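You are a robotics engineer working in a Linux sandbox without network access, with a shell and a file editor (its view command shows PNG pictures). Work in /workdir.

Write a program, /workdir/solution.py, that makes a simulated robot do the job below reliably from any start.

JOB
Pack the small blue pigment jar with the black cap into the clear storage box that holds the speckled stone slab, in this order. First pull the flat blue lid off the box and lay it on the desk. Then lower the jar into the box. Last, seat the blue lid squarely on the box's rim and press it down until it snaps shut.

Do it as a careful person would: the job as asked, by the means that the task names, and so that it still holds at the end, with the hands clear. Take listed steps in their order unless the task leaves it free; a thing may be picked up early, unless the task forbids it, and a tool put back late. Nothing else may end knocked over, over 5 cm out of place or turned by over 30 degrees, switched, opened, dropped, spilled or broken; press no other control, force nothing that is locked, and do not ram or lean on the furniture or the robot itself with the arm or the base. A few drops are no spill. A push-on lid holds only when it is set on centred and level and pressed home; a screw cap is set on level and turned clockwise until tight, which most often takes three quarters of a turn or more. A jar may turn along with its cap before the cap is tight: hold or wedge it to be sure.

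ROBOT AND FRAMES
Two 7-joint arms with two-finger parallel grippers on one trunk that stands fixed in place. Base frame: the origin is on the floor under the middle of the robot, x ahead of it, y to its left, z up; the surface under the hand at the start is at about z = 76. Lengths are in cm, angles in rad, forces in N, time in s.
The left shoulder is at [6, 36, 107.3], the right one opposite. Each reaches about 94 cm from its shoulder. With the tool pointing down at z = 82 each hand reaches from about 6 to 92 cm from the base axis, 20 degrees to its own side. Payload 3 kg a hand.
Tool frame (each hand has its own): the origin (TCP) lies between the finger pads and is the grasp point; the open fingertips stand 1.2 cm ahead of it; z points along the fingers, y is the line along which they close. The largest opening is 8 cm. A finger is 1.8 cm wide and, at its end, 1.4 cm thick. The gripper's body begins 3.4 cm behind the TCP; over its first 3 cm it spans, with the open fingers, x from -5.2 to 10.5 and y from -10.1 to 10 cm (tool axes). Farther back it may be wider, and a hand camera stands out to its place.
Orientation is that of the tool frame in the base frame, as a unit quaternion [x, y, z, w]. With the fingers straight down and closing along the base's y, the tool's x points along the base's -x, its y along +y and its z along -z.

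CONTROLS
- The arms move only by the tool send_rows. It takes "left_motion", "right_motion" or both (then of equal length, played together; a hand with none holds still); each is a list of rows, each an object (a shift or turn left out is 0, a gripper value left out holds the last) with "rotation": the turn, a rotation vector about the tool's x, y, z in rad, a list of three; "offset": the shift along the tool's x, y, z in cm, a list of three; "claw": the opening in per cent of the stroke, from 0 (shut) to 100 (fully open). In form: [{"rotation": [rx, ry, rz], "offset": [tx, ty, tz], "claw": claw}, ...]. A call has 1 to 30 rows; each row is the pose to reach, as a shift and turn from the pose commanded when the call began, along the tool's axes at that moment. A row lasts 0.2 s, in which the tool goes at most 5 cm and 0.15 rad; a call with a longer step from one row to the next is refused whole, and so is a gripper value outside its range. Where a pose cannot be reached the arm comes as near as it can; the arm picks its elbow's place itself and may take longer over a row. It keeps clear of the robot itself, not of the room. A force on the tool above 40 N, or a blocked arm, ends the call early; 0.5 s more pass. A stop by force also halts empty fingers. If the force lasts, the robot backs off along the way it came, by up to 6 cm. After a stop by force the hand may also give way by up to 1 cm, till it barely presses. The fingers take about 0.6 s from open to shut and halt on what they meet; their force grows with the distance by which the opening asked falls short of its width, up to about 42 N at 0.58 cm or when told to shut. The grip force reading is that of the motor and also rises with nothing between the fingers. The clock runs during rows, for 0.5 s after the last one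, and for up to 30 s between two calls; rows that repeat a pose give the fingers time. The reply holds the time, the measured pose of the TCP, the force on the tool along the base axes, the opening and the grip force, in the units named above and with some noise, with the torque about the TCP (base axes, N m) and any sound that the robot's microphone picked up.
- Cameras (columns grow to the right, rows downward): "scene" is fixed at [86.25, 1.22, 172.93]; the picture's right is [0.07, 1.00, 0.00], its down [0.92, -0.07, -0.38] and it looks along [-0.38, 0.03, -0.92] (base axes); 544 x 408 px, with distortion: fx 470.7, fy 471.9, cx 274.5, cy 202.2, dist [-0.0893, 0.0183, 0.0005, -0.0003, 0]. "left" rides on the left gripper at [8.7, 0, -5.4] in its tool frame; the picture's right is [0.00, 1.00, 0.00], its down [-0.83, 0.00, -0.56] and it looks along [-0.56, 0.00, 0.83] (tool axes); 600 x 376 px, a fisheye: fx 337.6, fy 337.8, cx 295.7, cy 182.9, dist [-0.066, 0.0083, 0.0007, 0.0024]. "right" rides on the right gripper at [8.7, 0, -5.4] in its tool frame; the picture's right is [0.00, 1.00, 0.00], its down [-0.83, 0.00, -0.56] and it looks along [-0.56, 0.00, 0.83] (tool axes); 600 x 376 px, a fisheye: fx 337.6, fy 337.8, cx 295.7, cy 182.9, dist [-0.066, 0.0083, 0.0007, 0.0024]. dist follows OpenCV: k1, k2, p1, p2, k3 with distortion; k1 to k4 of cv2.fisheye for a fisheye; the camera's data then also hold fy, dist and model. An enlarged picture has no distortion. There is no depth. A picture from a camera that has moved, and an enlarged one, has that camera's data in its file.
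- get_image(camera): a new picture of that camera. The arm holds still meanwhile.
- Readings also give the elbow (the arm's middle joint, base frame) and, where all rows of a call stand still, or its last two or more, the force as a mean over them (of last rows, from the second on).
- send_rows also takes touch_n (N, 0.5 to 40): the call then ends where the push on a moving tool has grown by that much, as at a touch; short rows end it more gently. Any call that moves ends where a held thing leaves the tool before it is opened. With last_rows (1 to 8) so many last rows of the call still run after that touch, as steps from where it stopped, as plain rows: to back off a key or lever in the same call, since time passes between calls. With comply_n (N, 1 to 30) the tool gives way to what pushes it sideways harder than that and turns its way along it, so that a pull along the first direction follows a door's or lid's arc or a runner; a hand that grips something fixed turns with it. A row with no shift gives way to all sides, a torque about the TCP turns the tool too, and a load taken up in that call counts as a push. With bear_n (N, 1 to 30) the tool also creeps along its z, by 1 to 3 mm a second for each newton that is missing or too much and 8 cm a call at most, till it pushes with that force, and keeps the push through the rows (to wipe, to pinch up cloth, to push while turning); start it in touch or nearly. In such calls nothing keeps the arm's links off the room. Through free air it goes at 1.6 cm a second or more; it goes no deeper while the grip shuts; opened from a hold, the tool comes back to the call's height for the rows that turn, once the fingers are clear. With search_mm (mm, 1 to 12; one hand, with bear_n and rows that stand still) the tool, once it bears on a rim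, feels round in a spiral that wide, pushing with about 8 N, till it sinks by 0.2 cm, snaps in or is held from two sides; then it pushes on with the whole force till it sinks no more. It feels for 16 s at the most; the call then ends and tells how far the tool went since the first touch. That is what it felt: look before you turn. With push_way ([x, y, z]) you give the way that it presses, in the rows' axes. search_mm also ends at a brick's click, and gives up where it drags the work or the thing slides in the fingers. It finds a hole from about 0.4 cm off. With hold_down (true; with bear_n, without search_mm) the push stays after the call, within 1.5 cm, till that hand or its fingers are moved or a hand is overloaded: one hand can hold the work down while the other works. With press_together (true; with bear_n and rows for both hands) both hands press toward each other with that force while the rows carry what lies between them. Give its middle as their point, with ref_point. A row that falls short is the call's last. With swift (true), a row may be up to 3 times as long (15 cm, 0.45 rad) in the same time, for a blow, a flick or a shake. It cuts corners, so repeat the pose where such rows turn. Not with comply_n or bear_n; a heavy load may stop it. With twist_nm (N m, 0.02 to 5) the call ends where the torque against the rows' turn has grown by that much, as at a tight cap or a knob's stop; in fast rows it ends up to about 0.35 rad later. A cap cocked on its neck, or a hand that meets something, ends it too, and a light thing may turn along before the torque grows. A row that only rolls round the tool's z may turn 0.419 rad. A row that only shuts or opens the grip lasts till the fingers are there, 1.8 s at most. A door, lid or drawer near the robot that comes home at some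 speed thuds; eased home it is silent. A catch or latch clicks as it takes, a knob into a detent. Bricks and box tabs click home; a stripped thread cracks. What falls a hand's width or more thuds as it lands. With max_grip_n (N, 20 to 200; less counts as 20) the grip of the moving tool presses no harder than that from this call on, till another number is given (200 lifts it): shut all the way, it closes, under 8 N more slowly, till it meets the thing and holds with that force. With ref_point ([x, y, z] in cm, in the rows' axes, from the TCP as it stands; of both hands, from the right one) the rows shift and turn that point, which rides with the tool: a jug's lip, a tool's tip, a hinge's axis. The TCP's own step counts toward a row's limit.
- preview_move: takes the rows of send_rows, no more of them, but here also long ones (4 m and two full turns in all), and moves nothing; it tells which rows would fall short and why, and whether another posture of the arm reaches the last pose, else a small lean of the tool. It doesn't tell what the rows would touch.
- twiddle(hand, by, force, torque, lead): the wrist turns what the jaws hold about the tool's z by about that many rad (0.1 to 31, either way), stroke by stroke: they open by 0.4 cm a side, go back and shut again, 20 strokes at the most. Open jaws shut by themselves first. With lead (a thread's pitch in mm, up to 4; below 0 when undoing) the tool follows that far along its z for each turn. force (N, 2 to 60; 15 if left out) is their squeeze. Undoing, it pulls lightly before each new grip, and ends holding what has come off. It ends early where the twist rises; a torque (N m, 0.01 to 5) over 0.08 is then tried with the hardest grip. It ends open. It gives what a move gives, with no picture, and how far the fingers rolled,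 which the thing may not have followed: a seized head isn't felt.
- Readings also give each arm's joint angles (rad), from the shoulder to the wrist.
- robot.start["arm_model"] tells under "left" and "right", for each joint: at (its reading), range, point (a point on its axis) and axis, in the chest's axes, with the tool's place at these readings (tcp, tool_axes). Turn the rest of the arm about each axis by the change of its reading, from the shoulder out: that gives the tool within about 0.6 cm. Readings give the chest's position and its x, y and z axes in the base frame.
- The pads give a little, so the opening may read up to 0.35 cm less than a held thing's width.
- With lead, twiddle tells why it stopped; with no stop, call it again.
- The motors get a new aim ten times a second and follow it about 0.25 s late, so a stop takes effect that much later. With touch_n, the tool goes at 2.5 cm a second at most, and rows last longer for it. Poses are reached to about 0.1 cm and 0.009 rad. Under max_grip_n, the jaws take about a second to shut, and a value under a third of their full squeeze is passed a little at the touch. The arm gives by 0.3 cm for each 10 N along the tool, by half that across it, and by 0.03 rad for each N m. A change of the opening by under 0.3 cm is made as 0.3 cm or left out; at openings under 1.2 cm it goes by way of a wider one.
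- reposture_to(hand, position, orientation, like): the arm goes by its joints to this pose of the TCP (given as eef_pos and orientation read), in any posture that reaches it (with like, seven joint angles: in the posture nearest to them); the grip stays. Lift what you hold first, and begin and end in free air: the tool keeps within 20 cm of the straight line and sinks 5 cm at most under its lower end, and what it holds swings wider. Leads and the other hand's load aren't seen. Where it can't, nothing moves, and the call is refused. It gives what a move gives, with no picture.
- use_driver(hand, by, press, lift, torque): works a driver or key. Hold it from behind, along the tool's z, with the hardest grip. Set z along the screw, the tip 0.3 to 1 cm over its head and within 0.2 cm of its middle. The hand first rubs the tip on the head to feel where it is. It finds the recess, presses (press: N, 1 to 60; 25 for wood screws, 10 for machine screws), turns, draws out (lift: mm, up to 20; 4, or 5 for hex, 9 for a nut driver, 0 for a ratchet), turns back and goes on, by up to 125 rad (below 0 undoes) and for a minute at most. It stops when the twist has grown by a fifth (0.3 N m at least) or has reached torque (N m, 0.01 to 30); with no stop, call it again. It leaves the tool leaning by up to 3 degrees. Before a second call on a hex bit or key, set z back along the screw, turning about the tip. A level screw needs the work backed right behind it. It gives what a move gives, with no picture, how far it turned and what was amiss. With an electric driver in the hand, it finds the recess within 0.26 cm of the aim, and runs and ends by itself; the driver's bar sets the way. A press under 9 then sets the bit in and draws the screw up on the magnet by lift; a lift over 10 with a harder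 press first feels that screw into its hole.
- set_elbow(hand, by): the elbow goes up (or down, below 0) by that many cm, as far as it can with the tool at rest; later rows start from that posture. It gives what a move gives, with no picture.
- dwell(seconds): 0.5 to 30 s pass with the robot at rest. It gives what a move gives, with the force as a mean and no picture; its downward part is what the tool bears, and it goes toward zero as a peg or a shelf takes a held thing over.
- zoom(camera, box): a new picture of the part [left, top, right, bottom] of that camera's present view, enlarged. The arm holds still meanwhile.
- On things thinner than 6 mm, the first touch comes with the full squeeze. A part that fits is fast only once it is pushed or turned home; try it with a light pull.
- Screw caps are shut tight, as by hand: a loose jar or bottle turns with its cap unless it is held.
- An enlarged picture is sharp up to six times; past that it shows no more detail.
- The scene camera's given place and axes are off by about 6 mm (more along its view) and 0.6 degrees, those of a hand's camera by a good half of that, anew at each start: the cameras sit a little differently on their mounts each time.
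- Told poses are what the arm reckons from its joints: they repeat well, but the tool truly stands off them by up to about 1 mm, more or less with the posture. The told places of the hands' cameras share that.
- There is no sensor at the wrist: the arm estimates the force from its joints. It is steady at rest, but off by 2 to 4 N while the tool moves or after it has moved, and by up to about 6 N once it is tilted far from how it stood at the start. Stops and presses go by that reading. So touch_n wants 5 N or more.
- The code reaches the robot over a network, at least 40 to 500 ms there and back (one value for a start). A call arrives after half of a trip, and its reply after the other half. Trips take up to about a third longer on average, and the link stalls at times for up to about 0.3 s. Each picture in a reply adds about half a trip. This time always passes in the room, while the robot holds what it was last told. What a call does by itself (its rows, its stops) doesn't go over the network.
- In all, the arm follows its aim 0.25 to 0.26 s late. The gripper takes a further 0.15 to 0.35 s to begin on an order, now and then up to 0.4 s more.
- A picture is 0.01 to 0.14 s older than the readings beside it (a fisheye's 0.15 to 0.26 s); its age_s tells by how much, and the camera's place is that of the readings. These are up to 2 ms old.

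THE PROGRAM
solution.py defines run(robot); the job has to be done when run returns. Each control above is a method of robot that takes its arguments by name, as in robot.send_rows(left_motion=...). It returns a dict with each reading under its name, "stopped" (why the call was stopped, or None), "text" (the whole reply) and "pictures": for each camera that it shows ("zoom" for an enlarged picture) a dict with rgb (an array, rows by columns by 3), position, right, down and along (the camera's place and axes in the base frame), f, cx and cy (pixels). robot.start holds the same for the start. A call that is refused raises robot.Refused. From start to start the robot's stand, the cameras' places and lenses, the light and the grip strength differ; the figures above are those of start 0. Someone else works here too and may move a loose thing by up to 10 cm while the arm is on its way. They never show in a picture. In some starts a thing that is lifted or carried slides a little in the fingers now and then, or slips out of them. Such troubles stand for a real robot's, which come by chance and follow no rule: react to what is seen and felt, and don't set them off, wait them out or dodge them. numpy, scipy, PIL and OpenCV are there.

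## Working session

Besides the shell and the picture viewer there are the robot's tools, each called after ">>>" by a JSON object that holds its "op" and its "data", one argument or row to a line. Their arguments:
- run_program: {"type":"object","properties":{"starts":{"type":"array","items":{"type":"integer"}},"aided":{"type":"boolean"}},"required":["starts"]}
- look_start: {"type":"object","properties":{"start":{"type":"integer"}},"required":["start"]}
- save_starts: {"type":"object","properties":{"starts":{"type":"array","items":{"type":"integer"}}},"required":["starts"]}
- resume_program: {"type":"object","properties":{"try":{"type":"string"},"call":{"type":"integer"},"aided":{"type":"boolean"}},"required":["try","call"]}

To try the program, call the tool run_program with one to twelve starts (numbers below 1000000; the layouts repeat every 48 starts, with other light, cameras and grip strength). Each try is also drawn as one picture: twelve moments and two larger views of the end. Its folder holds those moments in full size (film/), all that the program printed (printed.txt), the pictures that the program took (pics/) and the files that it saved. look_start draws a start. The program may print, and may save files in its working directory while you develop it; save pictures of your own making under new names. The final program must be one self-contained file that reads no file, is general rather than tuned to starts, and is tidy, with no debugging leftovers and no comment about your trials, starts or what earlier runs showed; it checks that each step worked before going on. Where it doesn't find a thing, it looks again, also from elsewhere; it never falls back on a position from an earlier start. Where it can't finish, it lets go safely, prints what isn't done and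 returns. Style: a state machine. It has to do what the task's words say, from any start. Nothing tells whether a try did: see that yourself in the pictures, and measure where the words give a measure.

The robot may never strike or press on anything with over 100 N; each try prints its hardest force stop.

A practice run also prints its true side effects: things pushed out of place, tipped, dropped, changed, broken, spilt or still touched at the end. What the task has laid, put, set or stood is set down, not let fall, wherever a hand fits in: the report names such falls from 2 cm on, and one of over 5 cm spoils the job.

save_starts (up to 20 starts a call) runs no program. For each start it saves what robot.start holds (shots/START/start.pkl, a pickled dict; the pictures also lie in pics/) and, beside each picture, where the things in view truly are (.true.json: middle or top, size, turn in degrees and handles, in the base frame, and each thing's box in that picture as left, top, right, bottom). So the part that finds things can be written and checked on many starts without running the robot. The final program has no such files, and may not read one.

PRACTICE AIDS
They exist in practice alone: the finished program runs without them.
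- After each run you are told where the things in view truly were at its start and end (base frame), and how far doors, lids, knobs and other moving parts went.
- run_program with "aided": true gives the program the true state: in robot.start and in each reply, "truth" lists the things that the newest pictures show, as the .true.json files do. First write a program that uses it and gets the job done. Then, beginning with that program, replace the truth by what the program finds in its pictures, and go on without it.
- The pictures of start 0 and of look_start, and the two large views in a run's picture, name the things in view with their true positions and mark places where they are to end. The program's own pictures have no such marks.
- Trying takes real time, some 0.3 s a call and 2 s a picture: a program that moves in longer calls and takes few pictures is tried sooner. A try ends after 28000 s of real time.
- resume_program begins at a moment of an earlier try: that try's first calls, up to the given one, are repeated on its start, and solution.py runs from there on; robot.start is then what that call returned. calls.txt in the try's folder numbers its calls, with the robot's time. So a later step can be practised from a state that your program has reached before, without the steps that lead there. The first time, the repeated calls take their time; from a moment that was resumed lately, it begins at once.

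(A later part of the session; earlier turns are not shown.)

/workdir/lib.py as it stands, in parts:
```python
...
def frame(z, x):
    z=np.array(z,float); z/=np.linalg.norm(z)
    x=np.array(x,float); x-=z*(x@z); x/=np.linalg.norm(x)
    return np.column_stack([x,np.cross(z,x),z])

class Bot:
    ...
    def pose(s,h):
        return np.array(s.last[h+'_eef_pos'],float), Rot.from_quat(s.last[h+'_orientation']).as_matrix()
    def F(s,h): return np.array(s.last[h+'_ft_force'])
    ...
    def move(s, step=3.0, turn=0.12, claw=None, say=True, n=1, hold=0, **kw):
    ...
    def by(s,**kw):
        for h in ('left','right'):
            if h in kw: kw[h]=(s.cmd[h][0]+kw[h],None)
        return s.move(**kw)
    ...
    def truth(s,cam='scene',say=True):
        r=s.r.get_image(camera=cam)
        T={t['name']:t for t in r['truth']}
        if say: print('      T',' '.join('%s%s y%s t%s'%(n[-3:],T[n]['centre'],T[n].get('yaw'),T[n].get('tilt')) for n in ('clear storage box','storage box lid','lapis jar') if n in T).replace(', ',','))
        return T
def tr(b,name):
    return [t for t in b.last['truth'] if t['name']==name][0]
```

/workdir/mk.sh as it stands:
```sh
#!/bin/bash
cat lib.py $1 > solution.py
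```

>>> {"op": "run_program", "data": {
  "starts": [1,2,3,4,5,6],
  "aided": true
}}

```text
start 1: the program ran to its end; ended at 15 s after 8 calls; force stops 0; side effects: none; picture: runs/012_start1/film.png
truly, at the start (base frame, cm): clear storage box middle [60.0, 0.0, 81.6], turned -90.0 degrees; lapis jar middle [63.0, 25.0, 79.7], turned -90.0 degrees; storage box lid middle [60.0, 0.0, 87.9], turned -90.0 degrees; ink slab middle [60.0, 0.0, 77.0], turned 0.0 degrees; padded envelope middle [78.4, -22.0, 76.4], turned -87.0 degrees
truly, at the end (base frame, cm): clear storage box middle [60.0, 0.0, 81.6], turned -90.0 degrees; lapis jar middle [63.0, 25.0, 79.7], turned -90.0 degrees; storage box lid middle [60.0, 0.0, 87.9], turned -90.0 degrees; ink slab middle [60.0, 0.0, 77.0], turned 0.0 degrees; certificate middle [78.2, 13.0, 76.0], turned -92.0 degrees; leaflet middle [78.2, -4.0, 76.0], its own corners [[73.0, 3.5, 76.0], [72.9, -11.5, 76.0], [83.4, -11.5, 76.0], [83.4, 3.5, 76.0]], 100% lying open; padded envelope middle [78.4, -22.0, 76.4], turned -87.0 degrees; price list middle [78.2, 30.0, 76.0], its own corners [[72.7, 37.3, 76.0], [73.2, 22.3, 76.0], [83.7, 22.7, 76.0], [83.2, 37.7, 76.0]], 100% lying open; desk stamp drawer middle [69.1, 26.6, 65.0], slid to 0.0 (shut 0.0, open 36.0); tare key middle [87.3, 16.5, 78.9], slid to -0.0 (shut 0.0, open 0.3); letter scale switch middle [87.1, 28.3, 79.3], slid to 0.0 (shut 0.0, open 1.4); ink pad middle [78.0, -37.0, 76.7], turned -90.0 degrees; hole punch lever middle [94.6, 3.0, 82.6], turned to -0.0 degrees (shut 0.0, open 20.0); desk card drawer middle [69.1, -38.6, 65.0], slid to 0.0 (shut 0.0, open 36.0); hole punch middle [94.3, 3.0, 78.5], turned -90.0 degrees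; seal embosser lever middle [99.0, -15.5, 88.5], turned to -0.0 degrees (shut 0.0, open 20.0)
truly, parts that move: tare key slides from 0 (shut) to 3 (open) mm: -0 at the start, -0 to -0 on the way, -0 at the end; letter scale switch slides from 0 (shut) to 14 (open) mm: 0 at the start, 0 to 0 on the way, 0 at the end; desk stamp drawer slides from 0 (shut) to 360 (open) mm: 0 at the start, 0 to 0 on the way, 0 at the end; hole punch lever turns from 0 (shut) to 20 (open) degrees: -0 at the start, -0 to -0 on the way, -0 at the end; seal embosser lever turns from 0 (shut) to 20 (open) degrees: -0 at the start, -0 to -0 on the way, -0 at the end; adder plus key slides from 0 (shut) to 3 (open) mm: -0 at the start, -0 to -0 on the way, -0 at the end; desk card drawer slides from 0 (shut) to 360 (open) mm: 0 at the start, 0 to 0 on the way, 0 at the end
t7.0  L [59.97,10.18,88.24] F[-1.5,9.2,0.8] M[0.19,0.07,-0.05] g8.00 R [60.03,-10.18,88.32] F[0.1,-11.6,1.5] M[0.22,-0.1,-0.01] g8.00
t11.2  L [60.0,10.17,89.17] F[0.2,8.0,-4.9] M[0.14,-0.02,-0.08] g8.00 R [59.99,-10.2,89.19] F[1.7,-9.0,-4.7] M[-0.13,0.04,-0.07] g8.00
      T box[59.9,0.0,81.6] y-90.0 t0 lid[59.9,0.0,88.0] y-90.0 t0 jar[63.0,25.0,79.7] y-90.0 t0

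start 2: the program ran to its end; ended at 16 s after 8 calls; force stops 0; side effects: none; picture: runs/012_start2/film.png
truly, at the start (base frame, cm): clear storage box middle [55.0, 5.0, 81.6], turned -90.0 degrees; lapis jar middle [58.0, 30.0, 79.7], turned -90.0 degrees; storage box lid middle [55.0, 5.0, 87.9], turned -90.0 degrees; ink slab middle [55.0, 5.0, 77.0], turned 0.0 degrees; padded envelope middle [73.4, -17.0, 76.4], turned -87.0 degrees
truly, at the end (base frame, cm): clear storage box middle [55.0, 5.0, 81.6], turned -90.0 degrees; lapis jar middle [58.0, 30.0, 79.7], turned -90.0 degrees; storage box lid middle [55.0, 5.0, 87.9], turned -90.0 degrees; ink slab middle [55.0, 5.0, 77.0], turned 0.0 degrees; certificate middle [73.2, 18.0, 76.0], turned -92.0 degrees; leaflet middle [73.2, 1.0, 76.0], its own corners [[68.0, 8.5, 76.0], [67.9, -6.5, 76.0], [78.4, -6.5, 76.0], [78.4, 8.5, 76.0]], 100% lying open; padded envelope middle [73.4, -17.0, 76.4], turned -87.0 degrees; price list middle [73.2, 35.0, 76.0], its own corners [[67.7, 42.3, 76.0], [68.2, 27.3, 76.0], [78.7, 27.7, 76.0], [78.2, 42.7, 76.0]], 100% lying open; desk stamp drawer middle [64.1, 31.6, 65.0], slid to 0.0 (shut 0.0, open 36.0); tare key middle [82.3, 21.5, 78.9], slid to -0.0 (shut 0.0, open 0.3); letter scale switch middle [82.1, 33.3, 79.3], slid to 0.0 (shut 0.0, open 1.4); ink pad middle [73.0, -32.0, 76.7], turned -90.0 degrees; hole punch lever middle [89.6, 8.0, 82.6], turned to -0.0 degrees (shut 0.0, open 20.0); desk card drawer middle [64.1, -33.6, 65.0], slid to 0.0 (shut 0.0, open 36.0); hole punch middle [89.3, 8.0, 78.5], turned -90.0 degrees; seal embosser lever middle [94.0, -10.5, 88.5], turned to -0.0 degrees (shut 0.0, open 20.0)
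truly, parts that move: tare key slides from 0 (shut) to 3 (open) mm: -0 at the start, -0 to -0 on the way, -0 at the end; letter scale switch slides from 0 (shut) to 14 (open) mm: 0 at the start, 0 to 0 on the way, 0 at the end; desk stamp drawer slides from 0 (shut) to 360 (open) mm: 0 at the start, 0 to 0 on the way, 0 at the end; hole punch lever turns from 0 (shut) to 20 (open) degrees: -0 at the start, -0 to -0 on the way, -0 at the end; seal embosser lever turns from 0 (shut) to 20 (open) degrees: -0 at the start, -0 to -0 on the way, -0 at the end; adder plus key slides from 0 (shut) to 3 (open) mm: -0 at the start, -0 to -0 on the way, -0 at the end; desk card drawer slides from 0 (shut) to 360 (open) mm: 0 at the start, 0 to 0 on the way, 0 at the end
t7.5  L [54.98,15.19,88.29] F[0.2,11.4,1.6] M[-0.03,0.18,-0.26] g8.00 R [55.07,-5.19,88.34] F[0.9,-12.1,0.1] M[-0.1,-0.07,0.22] g8.00
t11.8  L [54.94,15.16,89.12] F[-0.9,9.9,-5.8] M[0.06,-0.03,-0.39] g8.00 R [55.03,-5.2,89.12] F[0.7,-10.6,-6.5] M[0.01,-0.16,0.11] g8.00
      T box[54.6,5.0,82.1] y-90.0 t3 lid[54.9,5.0,88.5] y-90.0 t3 jar[58.0,30.0,79.7] y-90.0 t0

start 3: the program ran to its end; ended at 14 s after 8 calls; force stops 0; side effects: none; picture: runs/012_start3/film.png
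truly, at the start (base frame, cm): clear storage box middle [65.0, 5.0, 81.6], turned -90.0 degrees; lapis jar middle [68.0, 30.0, 79.7], turned -90.0 degrees; storage box lid middle [65.0, 5.0, 87.9], turned -90.0 degrees; ink slab middle [65.0, 5.0, 77.0], turned 0.0 degrees
truly, at the end (base frame, cm): clear storage box middle [64.9, 5.0, 81.6], turned -90.0 degrees; lapis jar middle [68.0, 30.0, 79.7], turned -90.0 degrees; storage box lid middle [64.9, 5.0, 87.9], turned -90.0 degrees; ink slab middle [64.9, 5.0, 77.0], turned 0.0 degrees; certificate middle [83.2, 18.0, 76.0], turned -92.0 degrees; leaflet middle [83.2, 1.0, 76.0], its own corners [[77.9, 8.5, 76.0], [78.0, -6.5, 76.0], [88.5, -6.5, 76.0], [88.4, 8.5, 76.0]], 100% lying open; padded envelope middle [83.4, -17.0, 76.4], turned -87.0 degrees; price list middle [83.2, 35.0, 76.0], its own corners [[77.7, 42.3, 76.0], [78.2, 27.3, 76.0], [88.7, 27.7, 76.0], [88.2, 42.7, 76.0]], 100% lying open; desk stamp drawer middle [74.1, 31.6, 65.0], slid to 0.0 (shut 0.0, open 36.0); tare key middle [92.3, 21.5, 78.9], slid to -0.0 (shut 0.0, open 0.3); letter scale switch middle [92.1, 33.3, 79.3], slid to 0.0 (shut 0.0, open 1.4); ink pad middle [83.0, -32.0, 76.7], turned -90.0 degrees; hole punch lever middle [99.6, 8.0, 82.6], turned to -0.0 degrees (shut 0.0, open 20.0); desk card drawer middle [74.1, -33.6, 65.0], slid to 0.0 (shut 0.0, open 36.0); hole punch middle [99.3, 8.0, 78.5], turned -90.0 degrees; letter scale middle [101.1, 27.0, 78.7], turned -90.0 degrees
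truly, parts that move: tare key slides from 0 (shut) to 3 (open) mm: -0 at the start, -0 to -0 on the way, -0 at the end; letter scale switch slides from 0 (shut) to 14 (open) mm: 0 at the start, 0 to 0 on the way, 0 at the end; desk stamp drawer slides from 0 (shut) to 360 (open) mm: 0 at the start, 0 to 0 on the way, 0 at the end; hole punch lever turns from 0 (shut) to 20 (open) degrees: -0 at the start, -0 to -0 on the way, -0 at the end; seal embosser lever turns from 0 (shut) to 20 (open) degrees: -0 at the start, -0 to -0 on the way, -0 at the end; adder plus key slides from 0 (shut) to 3 (open) mm: -0 at the start, -0 to -0 on the way, -0 at the end; desk card drawer slides from 0 (shut) to 360 (open) mm: 0 at the start, 0 to 0 on the way, 0 at the end
t6.9  L [65.05,15.17,88.3] F[-0.9,9.3,1.1] M[0.08,-0.31,-0.19] g7.98 R [65.02,-5.23,88.29] F[-3.9,-8.4,0.5] M[0.06,-0.37,0.09] g8.00
t11.1  L [65.0,15.18,89.21] F[0.1,7.4,-5.3] M[0.22,-0.19,0.03] g8.00 R [65.06,-5.21,89.13] F[0.6,-8.5,-5.4] M[0.05,-0.05,0.01] g8.00
      T box[64.9,5.0,81.6] y-90.0 t0 lid[64.9,5.0,88.0] y-90.0 t0 jar[68.0,30.0,79.7] y-90.0 t0

start 4: the program ran to its end; ended at 16 s after 8 calls; force stops 0; side effects: none; picture: runs/012_start4/film.png
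truly, at the start (base frame, cm): clear storage box middle [60.0, 5.0, 81.6], turned -90.0 degrees; lapis jar middle [63.0, 30.0, 79.7], turned -90.0 degrees; storage box lid middle [60.0, 5.0, 87.9], turned -90.0 degrees; padded envelope middle [78.4, -17.0, 76.4], turned -87.0 degrees; ink slab middle [60.0, 5.0, 77.0], turned 0.0 degrees; leaflet middle [78.2, 1.0, 76.0], its own corners [[72.9, 8.5, 76.0], [73.0, -6.5, 76.0], [83.5, -6.5, 76.0], [83.4, 8.5, 76.0]], 100% lying open; seal embosser lever middle [99.0, -10.5, 88.5], turned to -0.0 degrees (shut 0.0, open 20.0); ink pad middle [78.0, -32.0, 76.7], turned -90.0 degrees
truly, at the end (base frame, cm): clear storage box middle [60.0, 5.0, 81.6], turned -90.0 degrees; lapis jar middle [63.0, 30.0, 79.7], turned -90.0 degrees; storage box lid middle [60.0, 5.0, 87.9], turned -90.0 degrees; ink slab middle [60.0, 5.0, 77.0], turned 0.0 degrees; certificate middle [78.2, 18.0, 76.0], turned -92.0 degrees; leaflet middle [78.2, 1.0, 76.0], its own corners [[72.9, 8.5, 76.0], [73.0, -6.5, 76.0], [83.5, -6.5, 76.0], [83.4, 8.5, 76.0]], 100% lying open; padded envelope middle [78.4, -17.0, 76.4], turned -87.0 degrees; price list middle [78.2, 35.0, 76.0], its own corners [[72.7, 42.3, 76.0], [73.2, 27.3, 76.0], [83.7, 27.7, 76.0], [83.2, 42.7, 76.0]], 100% lying open; tare key middle [87.3, 21.5, 78.9], slid to -0.0 (shut 0.0, open 0.3); ink pad middle [78.0, -32.0, 76.7], turned -90.0 degrees; hole punch lever middle [94.6, 8.0, 82.6], turned to -0.0 degrees (shut 0.0, open 20.0); hole punch middle [94.3, 8.0, 78.5], turned -90.0 degrees; seal embosser lever middle [99.0, -10.5, 88.5], turned to -0.0 degrees (shut 0.0, open 20.0); letter scale middle [96.1, 27.0, 78.7], turned -90.0 degrees; adder plus key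 middle [88.9, 42.5, 79.5], slid to -0.0 (shut 0.0, open 0.3); rubber stamp middle [76.0, -43.0, 79.7], turned -90.0 degrees
truly, parts that move: seal embosser lever turns from 0 (shut) to 20 (open) degrees: -0 at the start, -0 to -0 on the way, -0 at the end; tare key slides from 0 (shut) to 3 (open) mm: -0 at the start, -0 to -0 on the way, -0 at the end; letter scale switch slides from 0 (shut) to 14 (open) mm: 0 at the start, 0 to 0 on the way, 0 at the end; hole punch lever turns from 0 (shut) to 20 (open) degrees: -0 at the start, -0 to -0 on the way, -0 at the end; adder plus key slides from 0 (shut) to 3 (open) mm: -0 at the start, -0 to -0 on the way, -0 at the end
t7.8  L [60.02,15.19,88.36] F[-0.1,9.8,1.4] M[-0.14,0.08,-0.04] g8.01 R [59.99,-5.17,88.33] F[-0.5,-10.9,1.4] M[0.25,-0.19,-0.09] g8.01
t12.2  L [59.99,15.16,89.23] F[0.1,7.4,-4.3] M[0.17,0.0,-0.17] g8.01 R [60.01,-5.18,89.2] F[1.4,-9.4,-3.7] M[0.11,-0.01,-0.13] g8.01
      T box[60.0,5.0,81.6] y-90.0 t0 lid[60.0,5.0,88.0] y-90.0 t0 jar[63.0,30.0,79.7] y-90.0 t0

start 5: the program ran to its end; ended at 16 s after 8 calls; force stops 0; side effects: none; picture: runs/012_start5/film.png
truly, at the start (base frame, cm): clear storage box middle [65.0, 0.0, 81.6], turned -90.0 degrees; lapis jar middle [68.0, 25.0, 79.7], turned -90.0 degrees; storage box lid middle [65.0, 0.0, 87.9], turned -90.0 degrees
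truly, at the end (base frame, cm): clear storage box middle [65.0, 0.0, 81.6], turned -90.0 degrees; lapis jar middle [68.0, 25.0, 79.7], turned -90.0 degrees; storage box lid middle [65.0, 0.0, 88.1], turned -90.0 degrees; ink slab middle [64.9, 0.0, 77.0], turned 0.0 degrees; certificate middle [83.2, 13.0, 76.0], turned -92.0 degrees; leaflet middle [83.2, -4.0, 76.0], its own corners [[78.0, 3.5, 76.0], [77.9, -11.5, 76.0], [88.4, -11.5, 76.0], [88.4, 3.5, 76.0]], 100% lying open; padded envelope middle [83.4, -22.0, 76.4], turned -87.0 degrees; price list middle [83.2, 30.0, 76.0], its own corners [[77.7, 37.3, 76.0], [78.2, 22.3, 76.0], [88.7, 22.7, 76.0], [88.2, 37.7, 76.0]], 100% lying open; desk stamp drawer middle [74.1, 26.6, 65.0], slid to 0.0 (shut 0.0, open 36.0); tare key middle [92.3, 16.5, 78.9], slid to -0.0 (shut 0.0, open 0.3); letter scale switch middle [92.1, 28.3, 79.3], slid to 0.0 (shut 0.0, open 1.4); ink pad middle [83.0, -37.0, 76.7], turned -90.0 degrees; hole punch lever middle [99.6, 3.0, 82.6], turned to -0.0 degrees (shut 0.0, open 20.0); desk card drawer middle [74.1, -38.6, 65.0], slid to 0.0 (shut 0.0, open 36.0); hole punch middle [99.3, 3.0, 78.5], turned -90.0 degrees; seal embosser lever middle [104.0, -15.5, 88.5], turned to -0.0 degrees (shut 0.0, open 20.0)
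truly, parts that move: tare key slides from 0 (shut) to 3 (open) mm: -0 at the start, -0 to -0 on the way, -0 at the end; letter scale switch slides from 0 (shut) to 14 (open) mm: 0 at the start, 0 to 0 on the way, 0 at the end; desk stamp drawer slides from 0 (shut) to 360 (open) mm: 0 at the start, 0 to 0 on the way, 0 at the end; hole punch lever turns from 0 (shut) to 20 (open) degrees: -0 at the start, -0 to -0 on the way, -0 at the end; seal embosser lever turns from 0 (shut) to 20 (open) degrees: -0 at the start, -0 to -0 on the way, -0 at the end; adder plus key slides from 0 (shut) to 3 (open) mm: -0 at the start, -0 to -0 on the way, -0 at the end; desk card drawer slides from 0 (shut) to 360 (open) mm: 0 at the start, 0 to 0 on the way, 0 at the end
t7.8  L [64.99,10.16,88.27] F[-2.1,9.4,0.8] M[-0.08,0.09,-0.16] g8.00 R [65.05,-10.21,88.29] F[-3.3,-10.3,4.0] M[0.15,-0.09,0.13] g8.00
t12.2  L [65.05,10.19,89.36] F[0.5,9.0,-2.2] M[-0.05,0.09,-0.12] g8.00 R [65.06,-10.2,89.4] F[-1.3,-9.1,-1.5] M[0.07,-0.14,0.14] g8.00
    >> ['heard: pop']
      T box[64.9,0.0,81.6] y-90.0 t0 lid[65.0,0.0,88.9] y-90.0 t0 jar[68.0,25.0,79.7] y-90.0 t0

start 6: the program ran to its end; ended at 14 s after 8 calls; force stops 0; side effects: none; picture: runs/012_start6/film.png
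truly, at the start (base frame, cm): clear storage box middle [60.0, 0.0, 81.6], turned -90.0 degrees; lapis jar middle [63.0, 25.0, 79.7], turned -90.0 degrees; storage box lid middle [60.0, 0.0, 87.9], turned -90.0 degrees; ink slab middle [60.0, 0.0, 77.0], turned 0.0 degrees
truly, at the end (base frame, cm): clear storage box middle [59.9, 0.1, 81.6], turned -90.0 degrees; lapis jar middle [63.0, 25.0, 79.7], turned -90.0 degrees; storage box lid middle [59.9, 0.1, 87.9], turned -90.0 degrees; ink slab middle [59.9, 0.1, 77.0], turned 0.0 degrees; certificate middle [78.2, 13.0, 76.0], turned -92.0 degrees; leaflet middle [78.2, -4.0, 76.0], its own corners [[73.0, 3.5, 76.0], [72.9, -11.5, 76.0], [83.4, -11.5, 76.0], [83.4, 3.5, 76.0]], 100% lying open; padded envelope middle [78.4, -22.0, 76.4], turned -87.0 degrees; price list middle [78.2, 30.0, 76.0], its own corners [[72.7, 37.3, 76.0], [73.2, 22.3, 76.0], [83.7, 22.7, 76.0], [83.2, 37.7, 76.0]], 100% lying open; desk stamp drawer middle [69.1, 26.6, 65.0], slid to 0.0 (shut 0.0, open 36.0); ink pad middle [78.0, -37.0, 76.7], turned -90.0 degrees; hole punch lever middle [94.6, 3.0, 82.6], turned to -0.0 degrees (shut 0.0, open 20.0); desk card drawer middle [69.1, -38.6, 65.0], slid to 0.0 (shut 0.0, open 36.0); hole punch middle [94.3, 3.0, 78.5], turned -90.0 degrees; seal embosser lever middle [99.0, -15.5, 88.5], turned to -0.0 degrees (shut 0.0, open 20.0); letter scale middle [96.1, 22.0, 78.7], turned -90.0 degrees; adder plus key middle [88.9, 37.5, 79.5], slid to -0.0 (shut 0.0, open 0.3)
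truly, parts that move: tare key slides from 0 (shut) to 3 (open) mm: -0 at the start, -0 to -0 on the way, -0 at the end; letter scale switch slides from 0 (shut) to 14 (open) mm: 0 at the start, 0 to 0 on the way, 0 at the end; desk stamp drawer slides from 0 (shut) to 360 (open) mm: 0 at the start, 0 to 0 on the way, 0 at the end; hole punch lever turns from 0 (shut) to 20 (open) degrees: -0 at the start, -0 to -0 on the way, -0 at the end; seal embosser lever turns from 0 (shut) to 20 (open) degrees: -0 at the start, -0 to -0 on the way, -0 at the end; adder plus key slides from 0 (shut) to 3 (open) mm: -0 at the start, -0 to -0 on the way, -0 at the end; desk card drawer slides from 0 (shut) to 360 (open) mm: 0 at the start, 0 to 0 on the way, 0 at the end
t6.8  L [59.98,10.18,88.27] F[-1.3,7.5,1.4] M[0.06,0.02,0.06] g7.99 R [59.99,-10.22,88.27] F[-1.4,-8.5,2.4] M[0.11,-0.28,0.1] g7.99
t11.0  L [59.99,10.23,89.23] F[0.6,8.0,-4.6] M[0.33,-0.2,0.03] g7.99 R [60.01,-10.14,89.17] F[-0.6,-8.3,-4.6] M[0.01,-0.12,-0.01] g7.99
      T box[59.9,0.1,81.6] y-90.0 t0 lid[59.9,0.1,88.0] y-90.0 t0 jar[63.0,25.0,79.7] y-90.0 t0
```

```bash
cd /workdir; cat > e10.py <<'E'

def run(robot):
    b=Bot(robot)
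    c=np.array(tr(b,'storage box lid')['centre'])
    RL=frame([0,0,-1],[0,1,0])
    b.move(right=(c+[0,-22,14],frame([0,0.7,-0.7],[-1,0,0])),left=(c+[0,12,6],RL),say=False,claw={'left':100,'right':0})
    b.move(right=(c+[0,-15,3],frame([0,1,-0.3],[0,0,1])),left=(c+[0,11,0.4],RL),say=False)
    b.move(left=(c+[0,10.2,0.4],RL),say=False)
    for deg,yaw in ((0,0),(0,5),(10,5),(20,0),(20,5),(30,0),(30,5),(40,0),(60,0)):
        a=np.radians(deg); RR=Rot.from_euler('z',yaw,degrees=True).as_matrix()@frame([0,np.cos(a),-np.sin(a)],[0,0,1])
        y=8.7+max((RR@[i*0.9,j*1.4,1.2])[1] for i in (-1,1) for j in (-1,1))
        b.move(right=(c+[0,-12,-2.5],RR),hold=2,say=False)
        b.move(right=(c+[0,-y+0.6,-2.5],RR),left=(c+[0,9.7,0.4],RL),hold=2,step=0.5,say=False)
        b.by(right=[0,0,-1.0],step=0.3,hold=2,say=False); f1=b.F('right'); p=b.pose('right')[0]
        b.by(right=[0,0,1.0],step=0.3,hold=2,say=False); f2=b.F('right')
        b.move(right=(c+[0,-13,-2.5],RR),left=(c+[0,10.2,0.4],RL),hold=2,step=0.5,say=False); f0=b.F('right')
        print('tilt',deg,'yaw',yaw,'down',(f1-f0).round(1),'up',(f2-f0).round(1),'mu %.2f'%((f1[2]-f2[2])/-(f1[1]+f2[1]-2*f0[1])),'pen %.2f'%(p[1]-c[1]+y))
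        b.truth('right')
E
./mk.sh e10.py
```

```text
(no output)
```

>>> {"op": "run_program", "data": {
  "starts": [0],
  "aided": true
}}

```text
start 0: the program ran to its end; ended at 100 s after 57 calls; force stops 0; side effects: none; picture: runs/013_start0/film.png
truly, at the start (base frame, cm): clear storage box middle [65.0, 0.0, 81.6], turned -90.0 degrees; lapis jar middle [68.0, 25.0, 79.7], turned -90.0 degrees; storage box lid middle [65.0, 0.0, 87.9], turned -90.0 degrees; ink slab middle [65.0, 0.0, 77.0], turned 0.0 degrees
truly, at the end (base frame, cm): clear storage box middle [65.1, -0.1, 81.6], turned -90.0 degrees; lapis jar middle [68.0, 25.0, 79.7], turned -90.0 degrees; storage box lid middle [65.1, -0.1, 87.9], turned -90.0 degrees; ink slab middle [65.1, -0.1, 77.0], turned 0.0 degrees; certificate middle [83.2, 13.0, 76.0], turned -92.0 degrees; leaflet middle [83.2, -4.0, 76.0], its own corners [[78.0, 3.5, 76.0], [77.9, -11.5, 76.0], [88.4, -11.5, 76.0], [88.4, 3.5, 76.0]], 100% lying open; padded envelope middle [83.4, -22.0, 76.4], turned -87.0 degrees; price list middle [83.2, 30.0, 76.0], its own corners [[77.7, 37.3, 76.0], [78.2, 22.3, 76.0], [88.7, 22.7, 76.0], [88.2, 37.7, 76.0]], 100% lying open; tare key middle [92.3, 16.5, 78.9], slid to -0.0 (shut 0.0, open 0.3); desk stamp drawer middle [74.1, 26.6, 65.0], slid to 0.0 (shut 0.0, open 36.0); ink pad middle [83.0, -37.0, 76.7], turned -90.0 degrees; letter scale switch middle [92.1, 28.3, 79.3], slid to 0.0 (shut 0.0, open 1.4); desk card drawer middle [74.1, -38.6, 65.0], slid to 0.0 (shut 0.0, open 36.0); hole punch lever middle [99.6, 3.0, 82.6], turned to -0.0 degrees (shut 0.0, open 20.0); hole punch middle [99.3, 3.0, 78.5], turned -90.0 degrees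; rubber stamp middle [81.0, -48.0, 79.7], turned -90.0 degrees
truly, parts that move: tare key slides from 0 (shut) to 3 (open) mm: -0 at the start, -0 to -0 on the way, -0 at the end; desk stamp drawer slides from 0 (shut) to 360 (open) mm: 0 at the start, 0 to 0 on the way, 0 at the end; letter scale switch slides from 0 (shut) to 14 (open) mm: 0 at the start, 0 to 0 on the way, 0 at the end; hole punch lever turns from 0 (shut) to 20 (open) degrees: -0 at the start, -0 to -0 on the way, -0 at the end; adder plus key slides from 0 (shut) to 3 (open) mm: -0 at the start, -0 to -0 on the way, -0 at the end; desk card drawer slides from 0 (shut) to 360 (open) mm: 0 at the start, 0 to 0 on the way, 0 at the end; seal embosser lever turns from 0 (shut) to 20 (open) degrees: -0 at the start, -0 to -0 on the way, -0 at the end
tilt 0 yaw 0 down [ -1.  -14.5  10.1] up [  2.4 -11.   -8.7] mu 0.74 pen -0.03
      T box[65.0,-0.2,81.6] y-90.0 t0 lid[65.0,-0.2,87.9] y-90.0 t0 jar[68.0,25.0,79.7] y-90.0 t0
tilt 0 yaw 5 down [ -1.5 -12.8  10.7] up [ 1.7 -9.7 -8.1] mu 0.84 pen 0.03
      T box[65.0,-0.2,81.6] y-90.0 t0 lid[65.0,-0.2,87.9] y-90.0 t0 jar[68.0,25.0,79.7] y-90.0 t0
tilt 10 yaw 5 down [ -1.3 -10.9  10.1] up [ 1.  -8.6 -8. ] mu 0.93 pen 0.02
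      T box[65.0,-0.1,81.6] y-90.0 t0 lid[65.0,-0.1,87.9] y-90.0 t0 jar[68.0,25.0,79.7] y-90.0 t0
tilt 20 yaw 0 down [ -1.  -12.6   1.4] up [ -1.5 -13.3  -1.8] mu 0.12 pen -0.07
      T box[65.0,-0.1,81.6] y-90.0 t0 lid[65.0,-0.1,87.9] y-90.0 t0 jar[68.0,25.0,79.7] y-90.0 t0
tilt 20 yaw 5 down [ 0.4 -9.1 -0.2] up [ 0.2 -9.4 -2.5] mu 0.12 pen 0.06
      T box[65.0,-0.1,81.6] y-90.0 t0 lid[65.0,-0.1,87.9] y-90.0 t0 jar[68.0,25.0,79.7] y-90.0 t0
tilt 30 yaw 0 down [  1.2 -12.9   2.7] up [  1.  -12.   -0.9] mu 0.14 pen -0.07
      T box[65.0,-0.1,81.6] y-90.0 t0 lid[65.0,-0.1,87.9] y-90.0 t0 jar[68.0,25.0,79.7] y-90.0 t0
tilt 30 yaw 5 down [ -0.7 -11.4   2.2] up [ -0.6 -11.8  -1.5] mu 0.16 pen 0.04
      T box[65.0,-0.1,81.6] y-90.0 t0 lid[65.0,-0.1,87.9] y-90.0 t0 jar[68.0,25.0,79.7] y-90.0 t0
tilt 40 yaw 0 down [ -1.3 -12.7   0. ] up [ -1.3 -13.5  -2.8] mu 0.11 pen 0.01
      T box[65.1,-0.1,81.6] y-90.0 t0 lid[65.1,-0.1,87.9] y-90.0 t0 jar[68.0,25.0,79.7] y-90.0 t0
tilt 60 yaw 0 down [ -1.  -11.7   1.3] up [ -1.4 -11.6  -1.4] mu 0.12 pen 0.04
      T box[65.1,-0.1,81.6] y-90.0 t0 lid[65.1,-0.1,87.9] y-90.0 t0 jar[68.0,25.0,79.7] y-90.0 t0
```

```bash
cd /workdir; cat > e11.py <<'E'

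def rot(ax,deg): return Rot.from_euler(ax,deg,degrees=True).as_matrix()
def run(robot):
    b=Bot(robot)
    c=np.array(tr(b,'storage box lid')['centre'])
    a=np.radians(50); RL=frame([0,-np.cos(a),-np.sin(a)],[0,0,1])
    g=1.0; h=g/2+1.4
    R0=rot('z',-4.5)@rot('x',-5)@frame([0,1,0],[0,0,1])
    # tool y = +x base ; near finger (-y tool) leads
    A=np.array([0.9,-h,1.2]); B=np.array([0.9,h,1.2])
    print('A',R0@A,'B',R0@B)
    b.move(right=(c+[0,-22,14],frame([0,0.7,-0.7],[-1,0,0])),left=(c+[0,18,12],frame([0,-0.6,-0.7],[-1,0,0])),say=False,claw={'left':100,'right':g/8*100})
    b.move(right=(c+[0,-16,3],R0),left=(c+[-3.8,14,4],RL),say=False)
    c=np.array(b.truth('right',say=False)['storage box lid']['centre'])
    zb=87.25
    def rp(push,roll,zB):
        R=rot('y',-roll)@R0
        p=np.array([c[0],0,zB])-R@B
        p[1]=c[1]-8.7+push-(R@A)[1]
        return p,R
    def lp(push):
        return np.array([c[0]-3.8,c[1]+8.7-push,zb-1.3])-RL@[0.9,0,1.2],RL
    b.move(right=rp(-1.5,2,zb-0.3),left=lp(-1.5),hold=2)
    b.move(right=rp(0.9,2,zb-0.3),left=lp(0.9),step=0.4,hold=2)
    b.truth('right')
    for i in range(1,11):
        b.move(right=rp(0.9,2+2.3*i,zb-0.3+min(0.2*i,0.5+0.03*i)),hold=2)
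        b.truth('right')
        if 'pop' in b.last['text']: break
    b.move(right=rp(0.9,2+2.3*i,zb-0.4),step=0.2,hold=2)
    b.move(right=rp(-2,2+2.3*i,zb-0.4),left=lp(-2),step=0.4,hold=2)
    b.truth('right')
E
./mk.sh e11.py
```

```text
(no output)
```

>>> {"op": "run_program", "data": {
  "starts": [0],
  "aided": true
}}

```text
start 0: the program ran to its end; ended at 22 s after 17 calls; force stops 0; side effects: none; picture: runs/014_start0/film.png
truly, at the start (base frame, cm): clear storage box middle [65.0, 0.0, 81.6], turned -90.0 degrees; lapis jar middle [68.0, 25.0, 79.7], turned -90.0 degrees; storage box lid middle [65.0, 0.0, 87.9], turned -90.0 degrees; ink slab middle [65.0, 0.0, 77.0], turned 0.0 degrees
truly, at the end (base frame, cm): clear storage box middle [65.1, 0.0, 81.6], turned -90.0 degrees; lapis jar middle [68.0, 25.0, 79.7], turned -90.0 degrees; storage box lid middle [65.1, 0.0, 88.1], turned -90.0 degrees; ink slab middle [65.1, 0.0, 77.0], turned 0.0 degrees; leaflet middle [83.2, -4.0, 76.0], its own corners [[78.0, 3.5, 76.0], [77.9, -11.5, 76.0], [88.4, -11.5, 76.0], [88.4, 3.5, 76.0]], 100% lying open; certificate middle [83.2, 13.0, 76.0], turned -92.0 degrees; padded envelope middle [83.4, -22.0, 76.4], turned -87.0 degrees; desk stamp drawer middle [74.1, 26.6, 65.0], slid to 0.0 (shut 0.0, open 36.0); price list middle [83.2, 30.0, 76.0], its own corners [[77.7, 37.3, 76.0], [78.2, 22.3, 76.0], [88.7, 22.7, 76.0], [88.2, 37.7, 76.0]], 100% lying open; tare key middle [92.3, 16.5, 78.9], slid to -0.0 (shut 0.0, open 0.3); ink pad middle [83.0, -37.0, 76.7], turned -90.0 degrees; desk card drawer middle [74.1, -38.6, 65.0], slid to 0.0 (shut 0.0, open 36.0); letter scale switch middle [92.1, 28.3, 79.3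], slid to 0.0 (shut 0.0, open 1.4); hole punch lever middle [99.6, 3.0, 82.6], turned to -0.0 degrees (shut 0.0, open 20.0); hole punch middle [99.3, 3.0, 78.5], turned -90.0 degrees; rubber stamp middle [81.0, -48.0, 79.7], turned -90.0 degrees
truly, parts that move: tare key slides from 0 (shut) to 3 (open) mm: -0 at the start, -0 to -0 on the way, -0 at the end; letter scale switch slides from 0 (shut) to 14 (open) mm: 0 at the start, 0 to 0 on the way, 0 at the end; desk stamp drawer slides from 0 (shut) to 360 (open) mm: 0 at the start, 0 to 0 on the way, 0 at the end; adder plus key slides from 0 (shut) to 3 (open) mm: -0 at the start, -0 to -0 on the way, -0 at the end; desk card drawer slides from 0 (shut) to 360 (open) mm: 0 at the start, 0 to 0 on the way, 0 at the end; seal embosser lever turns from 0 (shut) to 20 (open) degrees: -0 at the start, -0 to -0 on the way, -0 at the end; hole punch lever turns from 0 (shut) to 20 (open) degrees: -0 at the start, -0 to -0 on the way, -0 at the end
A [-1.79419595  1.41901916  0.79198834] B [1.99408992 1.1208746  0.79198834]
t8.2  L [61.13,11.69,86.28] F[0.6,0.4,0.1] M[-0.04,0.04,0.03] g7.99 R [63.05,-11.62,86.08] F[-0.3,-1.7,-3.8] M[0.8,0.05,0.2] g0.99
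t10.7  L [61.4,10.12,86.27] F[0.1,15.2,-1.7] M[0.09,0.1,-0.13] g7.99 R [63.11,-10.07,86.07] F[-3.2,-15.7,-1.2] M[1.01,-0.24,0.4] g1.02
      T box[65.0,0.0,81.6] y-90.0 t0 lid[65.0,0.0,87.9] y-90.0 t0 jar[68.0,25.0,79.7] y-90.0 t0
t12.2  L [61.41,10.12,86.26] F[0.1,15.4,-1.7] M[0.08,0.11,-0.1] g7.99 R [63.19,-10.05,86.16] F[-3.9,-16.9,-2.2] M[0.78,0.02,0.27] g1.02
      T box[65.1,0.0,81.6] y-90.0 t0 lid[65.1,0.0,87.9] y-90.0 t0 jar[68.0,25.0,79.7] y-90.0 t0
t13.8  L [61.41,10.11,86.26] F[0.1,15.0,-1.6] M[0.11,0.1,-0.06] g7.99 R [63.23,-10.06,86.2] F[-2.6,-14.9,-4.9] M[0.58,0.08,0.35] g1.02
      T box[65.1,0.0,81.6] y-90.0 t0 lid[65.1,0.0,87.9] y-90.0 t0 jar[68.0,25.0,79.7] y-90.0 t0
t15.3  L [61.42,10.11,86.25] F[0.1,15.1,-1.7] M[0.08,0.12,-0.03] g7.99 R [63.28,-10.07,86.21] F[0.2,-14.2,-6.0] M[0.73,0.0,0.35] g1.02
      T box[65.1,0.0,81.6] y-90.0 t0 lid[65.1,0.0,88.0] y-90.0 t0 jar[68.0,25.0,79.7] y-90.0 t0
t16.9  L [61.41,10.11,86.25] F[0.2,15.1,-1.7] M[0.09,0.13,-0.04] g7.99 R [63.3,-10.07,86.24] F[-1.5,-16.0,-5.8] M[0.79,0.03,0.37] g0.99
    >> ['heard: pop']
      T box[65.1,0.0,81.6] y-90.0 t0 lid[65.1,0.0,88.1] y-90.0 t0 jar[68.0,25.0,79.7] y-90.0 t0
t19.1  L [61.39,10.11,86.27] F[0.1,15.1,-1.5] M[0.11,0.12,-0.03] g7.99 R [63.37,-10.03,86.06] F[-3.7,-17.4,8.4] M[0.87,0.16,0.41] g0.99
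t21.7  L [61.15,12.23,86.29] F[0.4,0.0,-0.6] M[-0.03,0.12,-0.11] g7.99 R [63.15,-12.11,85.68] F[0.2,1.6,-2.9] M[0.64,-0.02,0.12] g0.99
      T box[65.1,0.0,81.6] y-90.0 t0 lid[65.1,0.0,88.1] y-90.0 t0 jar[68.0,25.0,79.7] y-90.0 t0
```

```bash
cd /workdir; cat > e12.py <<'E'

def rot(ax,deg): return Rot.from_euler(ax,deg,degrees=True).as_matrix()
def run(robot):
    b=Bot(robot)
    c=np.array([65.1,0,88.1])
    RL=rot('x',-5)@frame([0,0,-1],[0,1,0]); RR=rot('x',5)@frame([0,0,-1],[0,-1,0])
    print(RL[:,2],RR[:,2])
    tip=np.array([-0.9,0,1.2])
    def clamp(c,push,dx=-2.5):
        return dict(left=(c+[dx,9.3-push,-0.35]-RL@tip,RL),right=(c+[dx,-9.3+push,-0.35]-RR@tip,RR))
    b.by(left=[0,3,8],right=[0,-3,10],claw=100,say=False)
    print(b.last['left_joint angles'],b.last['right_joint angles'])
    b.move(left=(c+[-2.5,18,14],frame([0,-0.3,-1],[-1,0,0])),right=(c+[-2.5,-18,14],frame([0,0.3,-1],[-1,0,0])),say=False)
    b.move(**clamp(c+[0,0,6],-2))
    b.move(**clamp(c,-1.5),hold=2)
    b.move(**clamp(c,0.6),step=0.4,hold=2)
    b.move(**clamp(c+[0,0,2.5],0.6),step=0.4,hold=2); b.truth('right')
    d=np.array([64.6,-30.8,76.7])
    b.move(**clamp(np.r_[d[:2],c[2]+2.5],0.6),step=1.5,hold=2); b.truth('right')
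    b.move(**clamp(d+[0,0,1],0.6),step=1.0,hold=2); b.truth('right')
    print(b.last['left_joint angles'],b.last['right_joint angles'])
    b.move(**clamp(d+[0,0,-0.1],0.6),step=0.2,hold=2); b.truth('right')
    b.move(**clamp(d+[0,0,-0.1],-0.5),step=0.3,hold=2); b.truth('right')
    b.move(**clamp(d+[0,0,18],-0.5)); b.truth('right')
    robot.get_image(camera='left')
    j=np.array([68,25,83.5])
    RJ=frame([0,0,-1],[0,1,0])
    b.move(left=(j+[0,0,12],RJ),right=([55,-35,105],None)); T=b.truth('left')
    j[:2]=T['lapis jar']['centre'][:2]
    b.move(left=(j+[0,0,5],RJ));robot.get_image(camera='left');robot.zoom(camera='left',box=[200,100,400,300])
    b.move(left=(j+[0,0,-0.6],RJ),step=1);robot.get_image(camera='left');robot.zoom(camera='left',box=[200,176,400,376])
    b.move(left=(None,None),claw=0,hold=6)
    b.move(left=(j+[0,0,13],RJ));b.truth('left')
    b.move(left=(np.r_[c[:2],96.5],RJ));b.truth('left')
    b.move(left=(np.r_[c[:2],86],RJ));b.truth('left')
    b.move(left=(np.r_[c[:2],83.5],RJ),touch_n=5,step=0.2);b.truth('left')
    b.move(left=(None,None),claw=100,hold=4)
    b.move(left=(np.r_[c[:2],100],RJ));b.truth('left')
E
./mk.sh e12.py
```

```text
(no output)
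```

>>> {"op": "resume_program", "data": {
  "try": "runs/014_start0",
  "call": 16,
  "aided": true
}}

```text
start 0: the program ran to its end; ended at 79 s after 38 calls; force stops 1, the hardest at 40 N; side effects: none; picture: runs/015_start0/film.png
truly, at the start (base frame, cm): clear storage box middle [65.0, 0.0, 81.6], turned -90.0 degrees; lapis jar middle [68.0, 25.0, 79.7], turned -90.0 degrees; storage box lid middle [65.0, 0.0, 87.9], turned -90.0 degrees; ink slab middle [65.0, 0.0, 77.0], turned 0.0 degrees
truly, at the end (base frame, cm): clear storage box middle [65.1, 0.0, 81.6], turned -90.0 degrees; lapis jar middle [65.2, 0.0, 81.3], turned -90.0 degrees; ink slab middle [65.1, 0.0, 77.0], turned 0.0 degrees; storage box lid middle [64.9, -32.2, 76.7], turned -89.0 degrees; leaflet middle [83.2, -4.0, 76.0], its own corners [[78.0, 3.5, 76.0], [77.9, -11.5, 76.0], [88.4, -11.5, 76.0], [88.4, 3.5, 76.0]], 100% lying open; certificate middle [83.2, 13.0, 76.0], turned -92.0 degrees; padded envelope middle [83.4, -22.0, 76.4], turned -87.0 degrees; tare key middle [92.3, 16.5, 78.9], slid to -0.0 (shut 0.0, open 0.3); hole punch lever middle [99.6, 3.0, 82.6], turned to -0.0 degrees (shut 0.0, open 20.0); rubber stamp middle [81.0, -48.0, 79.7], turned -90.0 degrees; ink pad middle [83.0, -37.0, 76.7], turned -90.0 degrees; hole punch middle [99.3, 3.0, 78.5], turned -90.0 degrees; price list middle [83.2, 30.0, 76.0], its own corners [[77.7, 37.3, 76.0], [78.2, 22.3, 76.0], [88.7, 22.7, 76.0], [88.2, 37.7, 76.0]], 100% lying open; seal embosser lever middle [104.0, -15.5, 88.5], turned to -0.0 degrees (shut 0.0, open 20.0); rubber stamp middle [87.0, -48.0, 79.7], turned -90.0 degrees; letter scale switch middle [92.1, 28.3,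 79.3], slid to 0.0 (shut 0.0, open 1.4)
truly, parts that move: tare key slides from 0 (shut) to 3 (open) mm: -0 at the start, -0 to -0 on the way, -0 at the end; letter scale switch slides from 0 (shut) to 14 (open) mm: 0 at the start, 0 to 0 on the way, 0 at the end; desk stamp drawer slides from 0 (shut) to 360 (open) mm: 0 at the start, 0 to 0 on the way, 0 at the end; adder plus key slides from 0 (shut) to 3 (open) mm: -0 at the start, -0 to -0 on the way, -0 at the end; desk card drawer slides from 0 (shut) to 360 (open) mm: 0 at the start, 0 to 0 on the way, 0 at the end; seal embosser lever turns from 0 (shut) to 20 (open) degrees: -0 at the start, -0 to -0 on the way, -0 at the end; hole punch lever turns from 0 (shut) to 20 (open) degrees: -0 at the start, -0 to -0 on the way, -0 at the end; adder equals key slides from 0 (shut) to 3 (open) mm: -0 at the start, -0 to -0 on the way, -0 at the end
 (the readings are from after the stop); the commanded pose is now the measured one']
      T box[65.1,0.0,81.6] y-90.0 t0 lid[64.9,-32.2,76.7] y-89.0 t0 jar[68.0,25.0,79.7] y-90.0 t0
t53.3  L [62.02,-20.05,95.4] F[0.1,-0.2,0.7] M[0.15,0.08,-0.06] g7.99 R [62.09,-41.62,95.4] F[0.9,-0.7,-1.1] M[0.12,0.1,0.05] g7.99
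      T box[65.1,0.0,81.6] y-90.0 t0 lid[64.9,-32.2,76.7] y-89.0 t0 jar[68.0,25.0,79.7] y-90.0 t0
t57.7  L [68.0,24.92,95.46] F[-0.6,0.2,0.9] M[0.14,-0.02,-0.1] g7.99 R [54.97,-34.98,104.95] F[1.8,-1.5,0.0] M[0.24,0.15,0.01] g7.99
      T box[65.1,0.0,81.6] y-90.0 t0 lid[64.9,-32.2,76.7] y-89.0 t0 jar[68.0,25.0,79.7] y-90.0 t0
t59.2  L [68.03,24.95,88.53] F[-0.2,-0.3,0.8] M[0.18,0.18,-0.06] g7.99 R [54.97,-35.01,104.96] F[1.5,-1.5,0.3] M[0.28,0.15,0.01] g7.99
t61.7  L [68.04,24.96,82.9] F[0.5,-1.5,1.2] M[0.32,0.2,0.03] g7.99 R [54.98,-35.01,104.95] F[1.7,-1.5,0.0] M[0.29,0.23,0.0] g7.99
t64.7  L [68.03,24.97,82.92] F[0.5,-1.5,1.3] M[0.3,0.19,0.04] g5.21 R [54.98,-35.01,104.95] F[1.7,-1.5,0.0] M[0.3,0.23,-0.01] g7.99
t66.4  L [68.02,24.99,96.52] F[0.5,-0.2,-1.4] M[0.1,0.11,-0.03] g5.21 R [55.0,-35.0,104.94] F[1.6,-1.2,0.1] M[0.27,0.32,-0.04] g7.99
      T box[65.1,0.0,81.6] y-90.0 t0 lid[64.9,-32.2,76.7] y-89.0 t0 jar[68.0,25.0,93.4] y-90.0 t0
t69.2  L [65.12,-0.01,96.48] F[0.1,0.6,-0.5] M[0.11,0.15,0.01] g5.21 R [54.97,-34.99,104.96] F[1.4,-1.1,0.4] M[0.16,0.35,-0.03] g7.99
      T box[65.1,0.0,81.6] y-90.0 t0 lid[64.9,-32.2,76.7] y-89.0 t0 jar[65.1,0.0,93.3] y-90.0 t0
t70.9  L [65.17,-0.09,85.95] F[0.6,-0.2,0.7] M[0.06,0.18,0.0] g5.21 R [54.97,-35.01,104.96] F[1.2,-1.2,0.2] M[0.21,0.22,0.02] g7.99
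      T box[65.1,0.0,81.6] y-90.0 t0 lid[64.9,-32.2,76.7] y-89.0 t0 jar[65.1,0.0,82.8] y-90.0 t0
t74.0  L [65.18,-0.09,84.54] F[-0.1,0.9,0.1] M[-0.01,0.05,-0.02] g5.21 R [54.98,-35.01,104.95] F[1.0,-1.1,0.3] M[0.22,0.19,0.01] g7.99
    >> ["stopped in row 11 (left hand): the force on the tool changed by as much as was asked; the commanded pose now lies on the row's line, as far along as the tool got"]
      T box[65.1,0.0,81.6] y-90.0 t0 lid[64.9,-32.2,76.7] y-89.0 t0 jar[65.2,-0.1,81.4] y-90.0 t0
t76.4  L [65.18,-0.1,84.53] F[-0.3,0.7,0.3] M[0.0,0.07,-0.03] g7.99 R [54.98,-35.0,104.95] F[0.9,-1.0,0.3] M[0.22,0.16,0.01] g7.99
t78.3  L [65.07,0.05,99.92] F[-0.5,-0.7,0.9] M[0.04,0.09,0.01] g7.99 R [55.0,-35.01,104.94] F[1.4,-1.1,-0.2] M[0.25,0.24,0.01] g7.99
      T box[65.1,0.0,81.6] y-90.0 t0 lid[64.9,-32.2,76.7] y-89.0 t0 jar[65.2,0.0,81.3] y-90.0 t0
```

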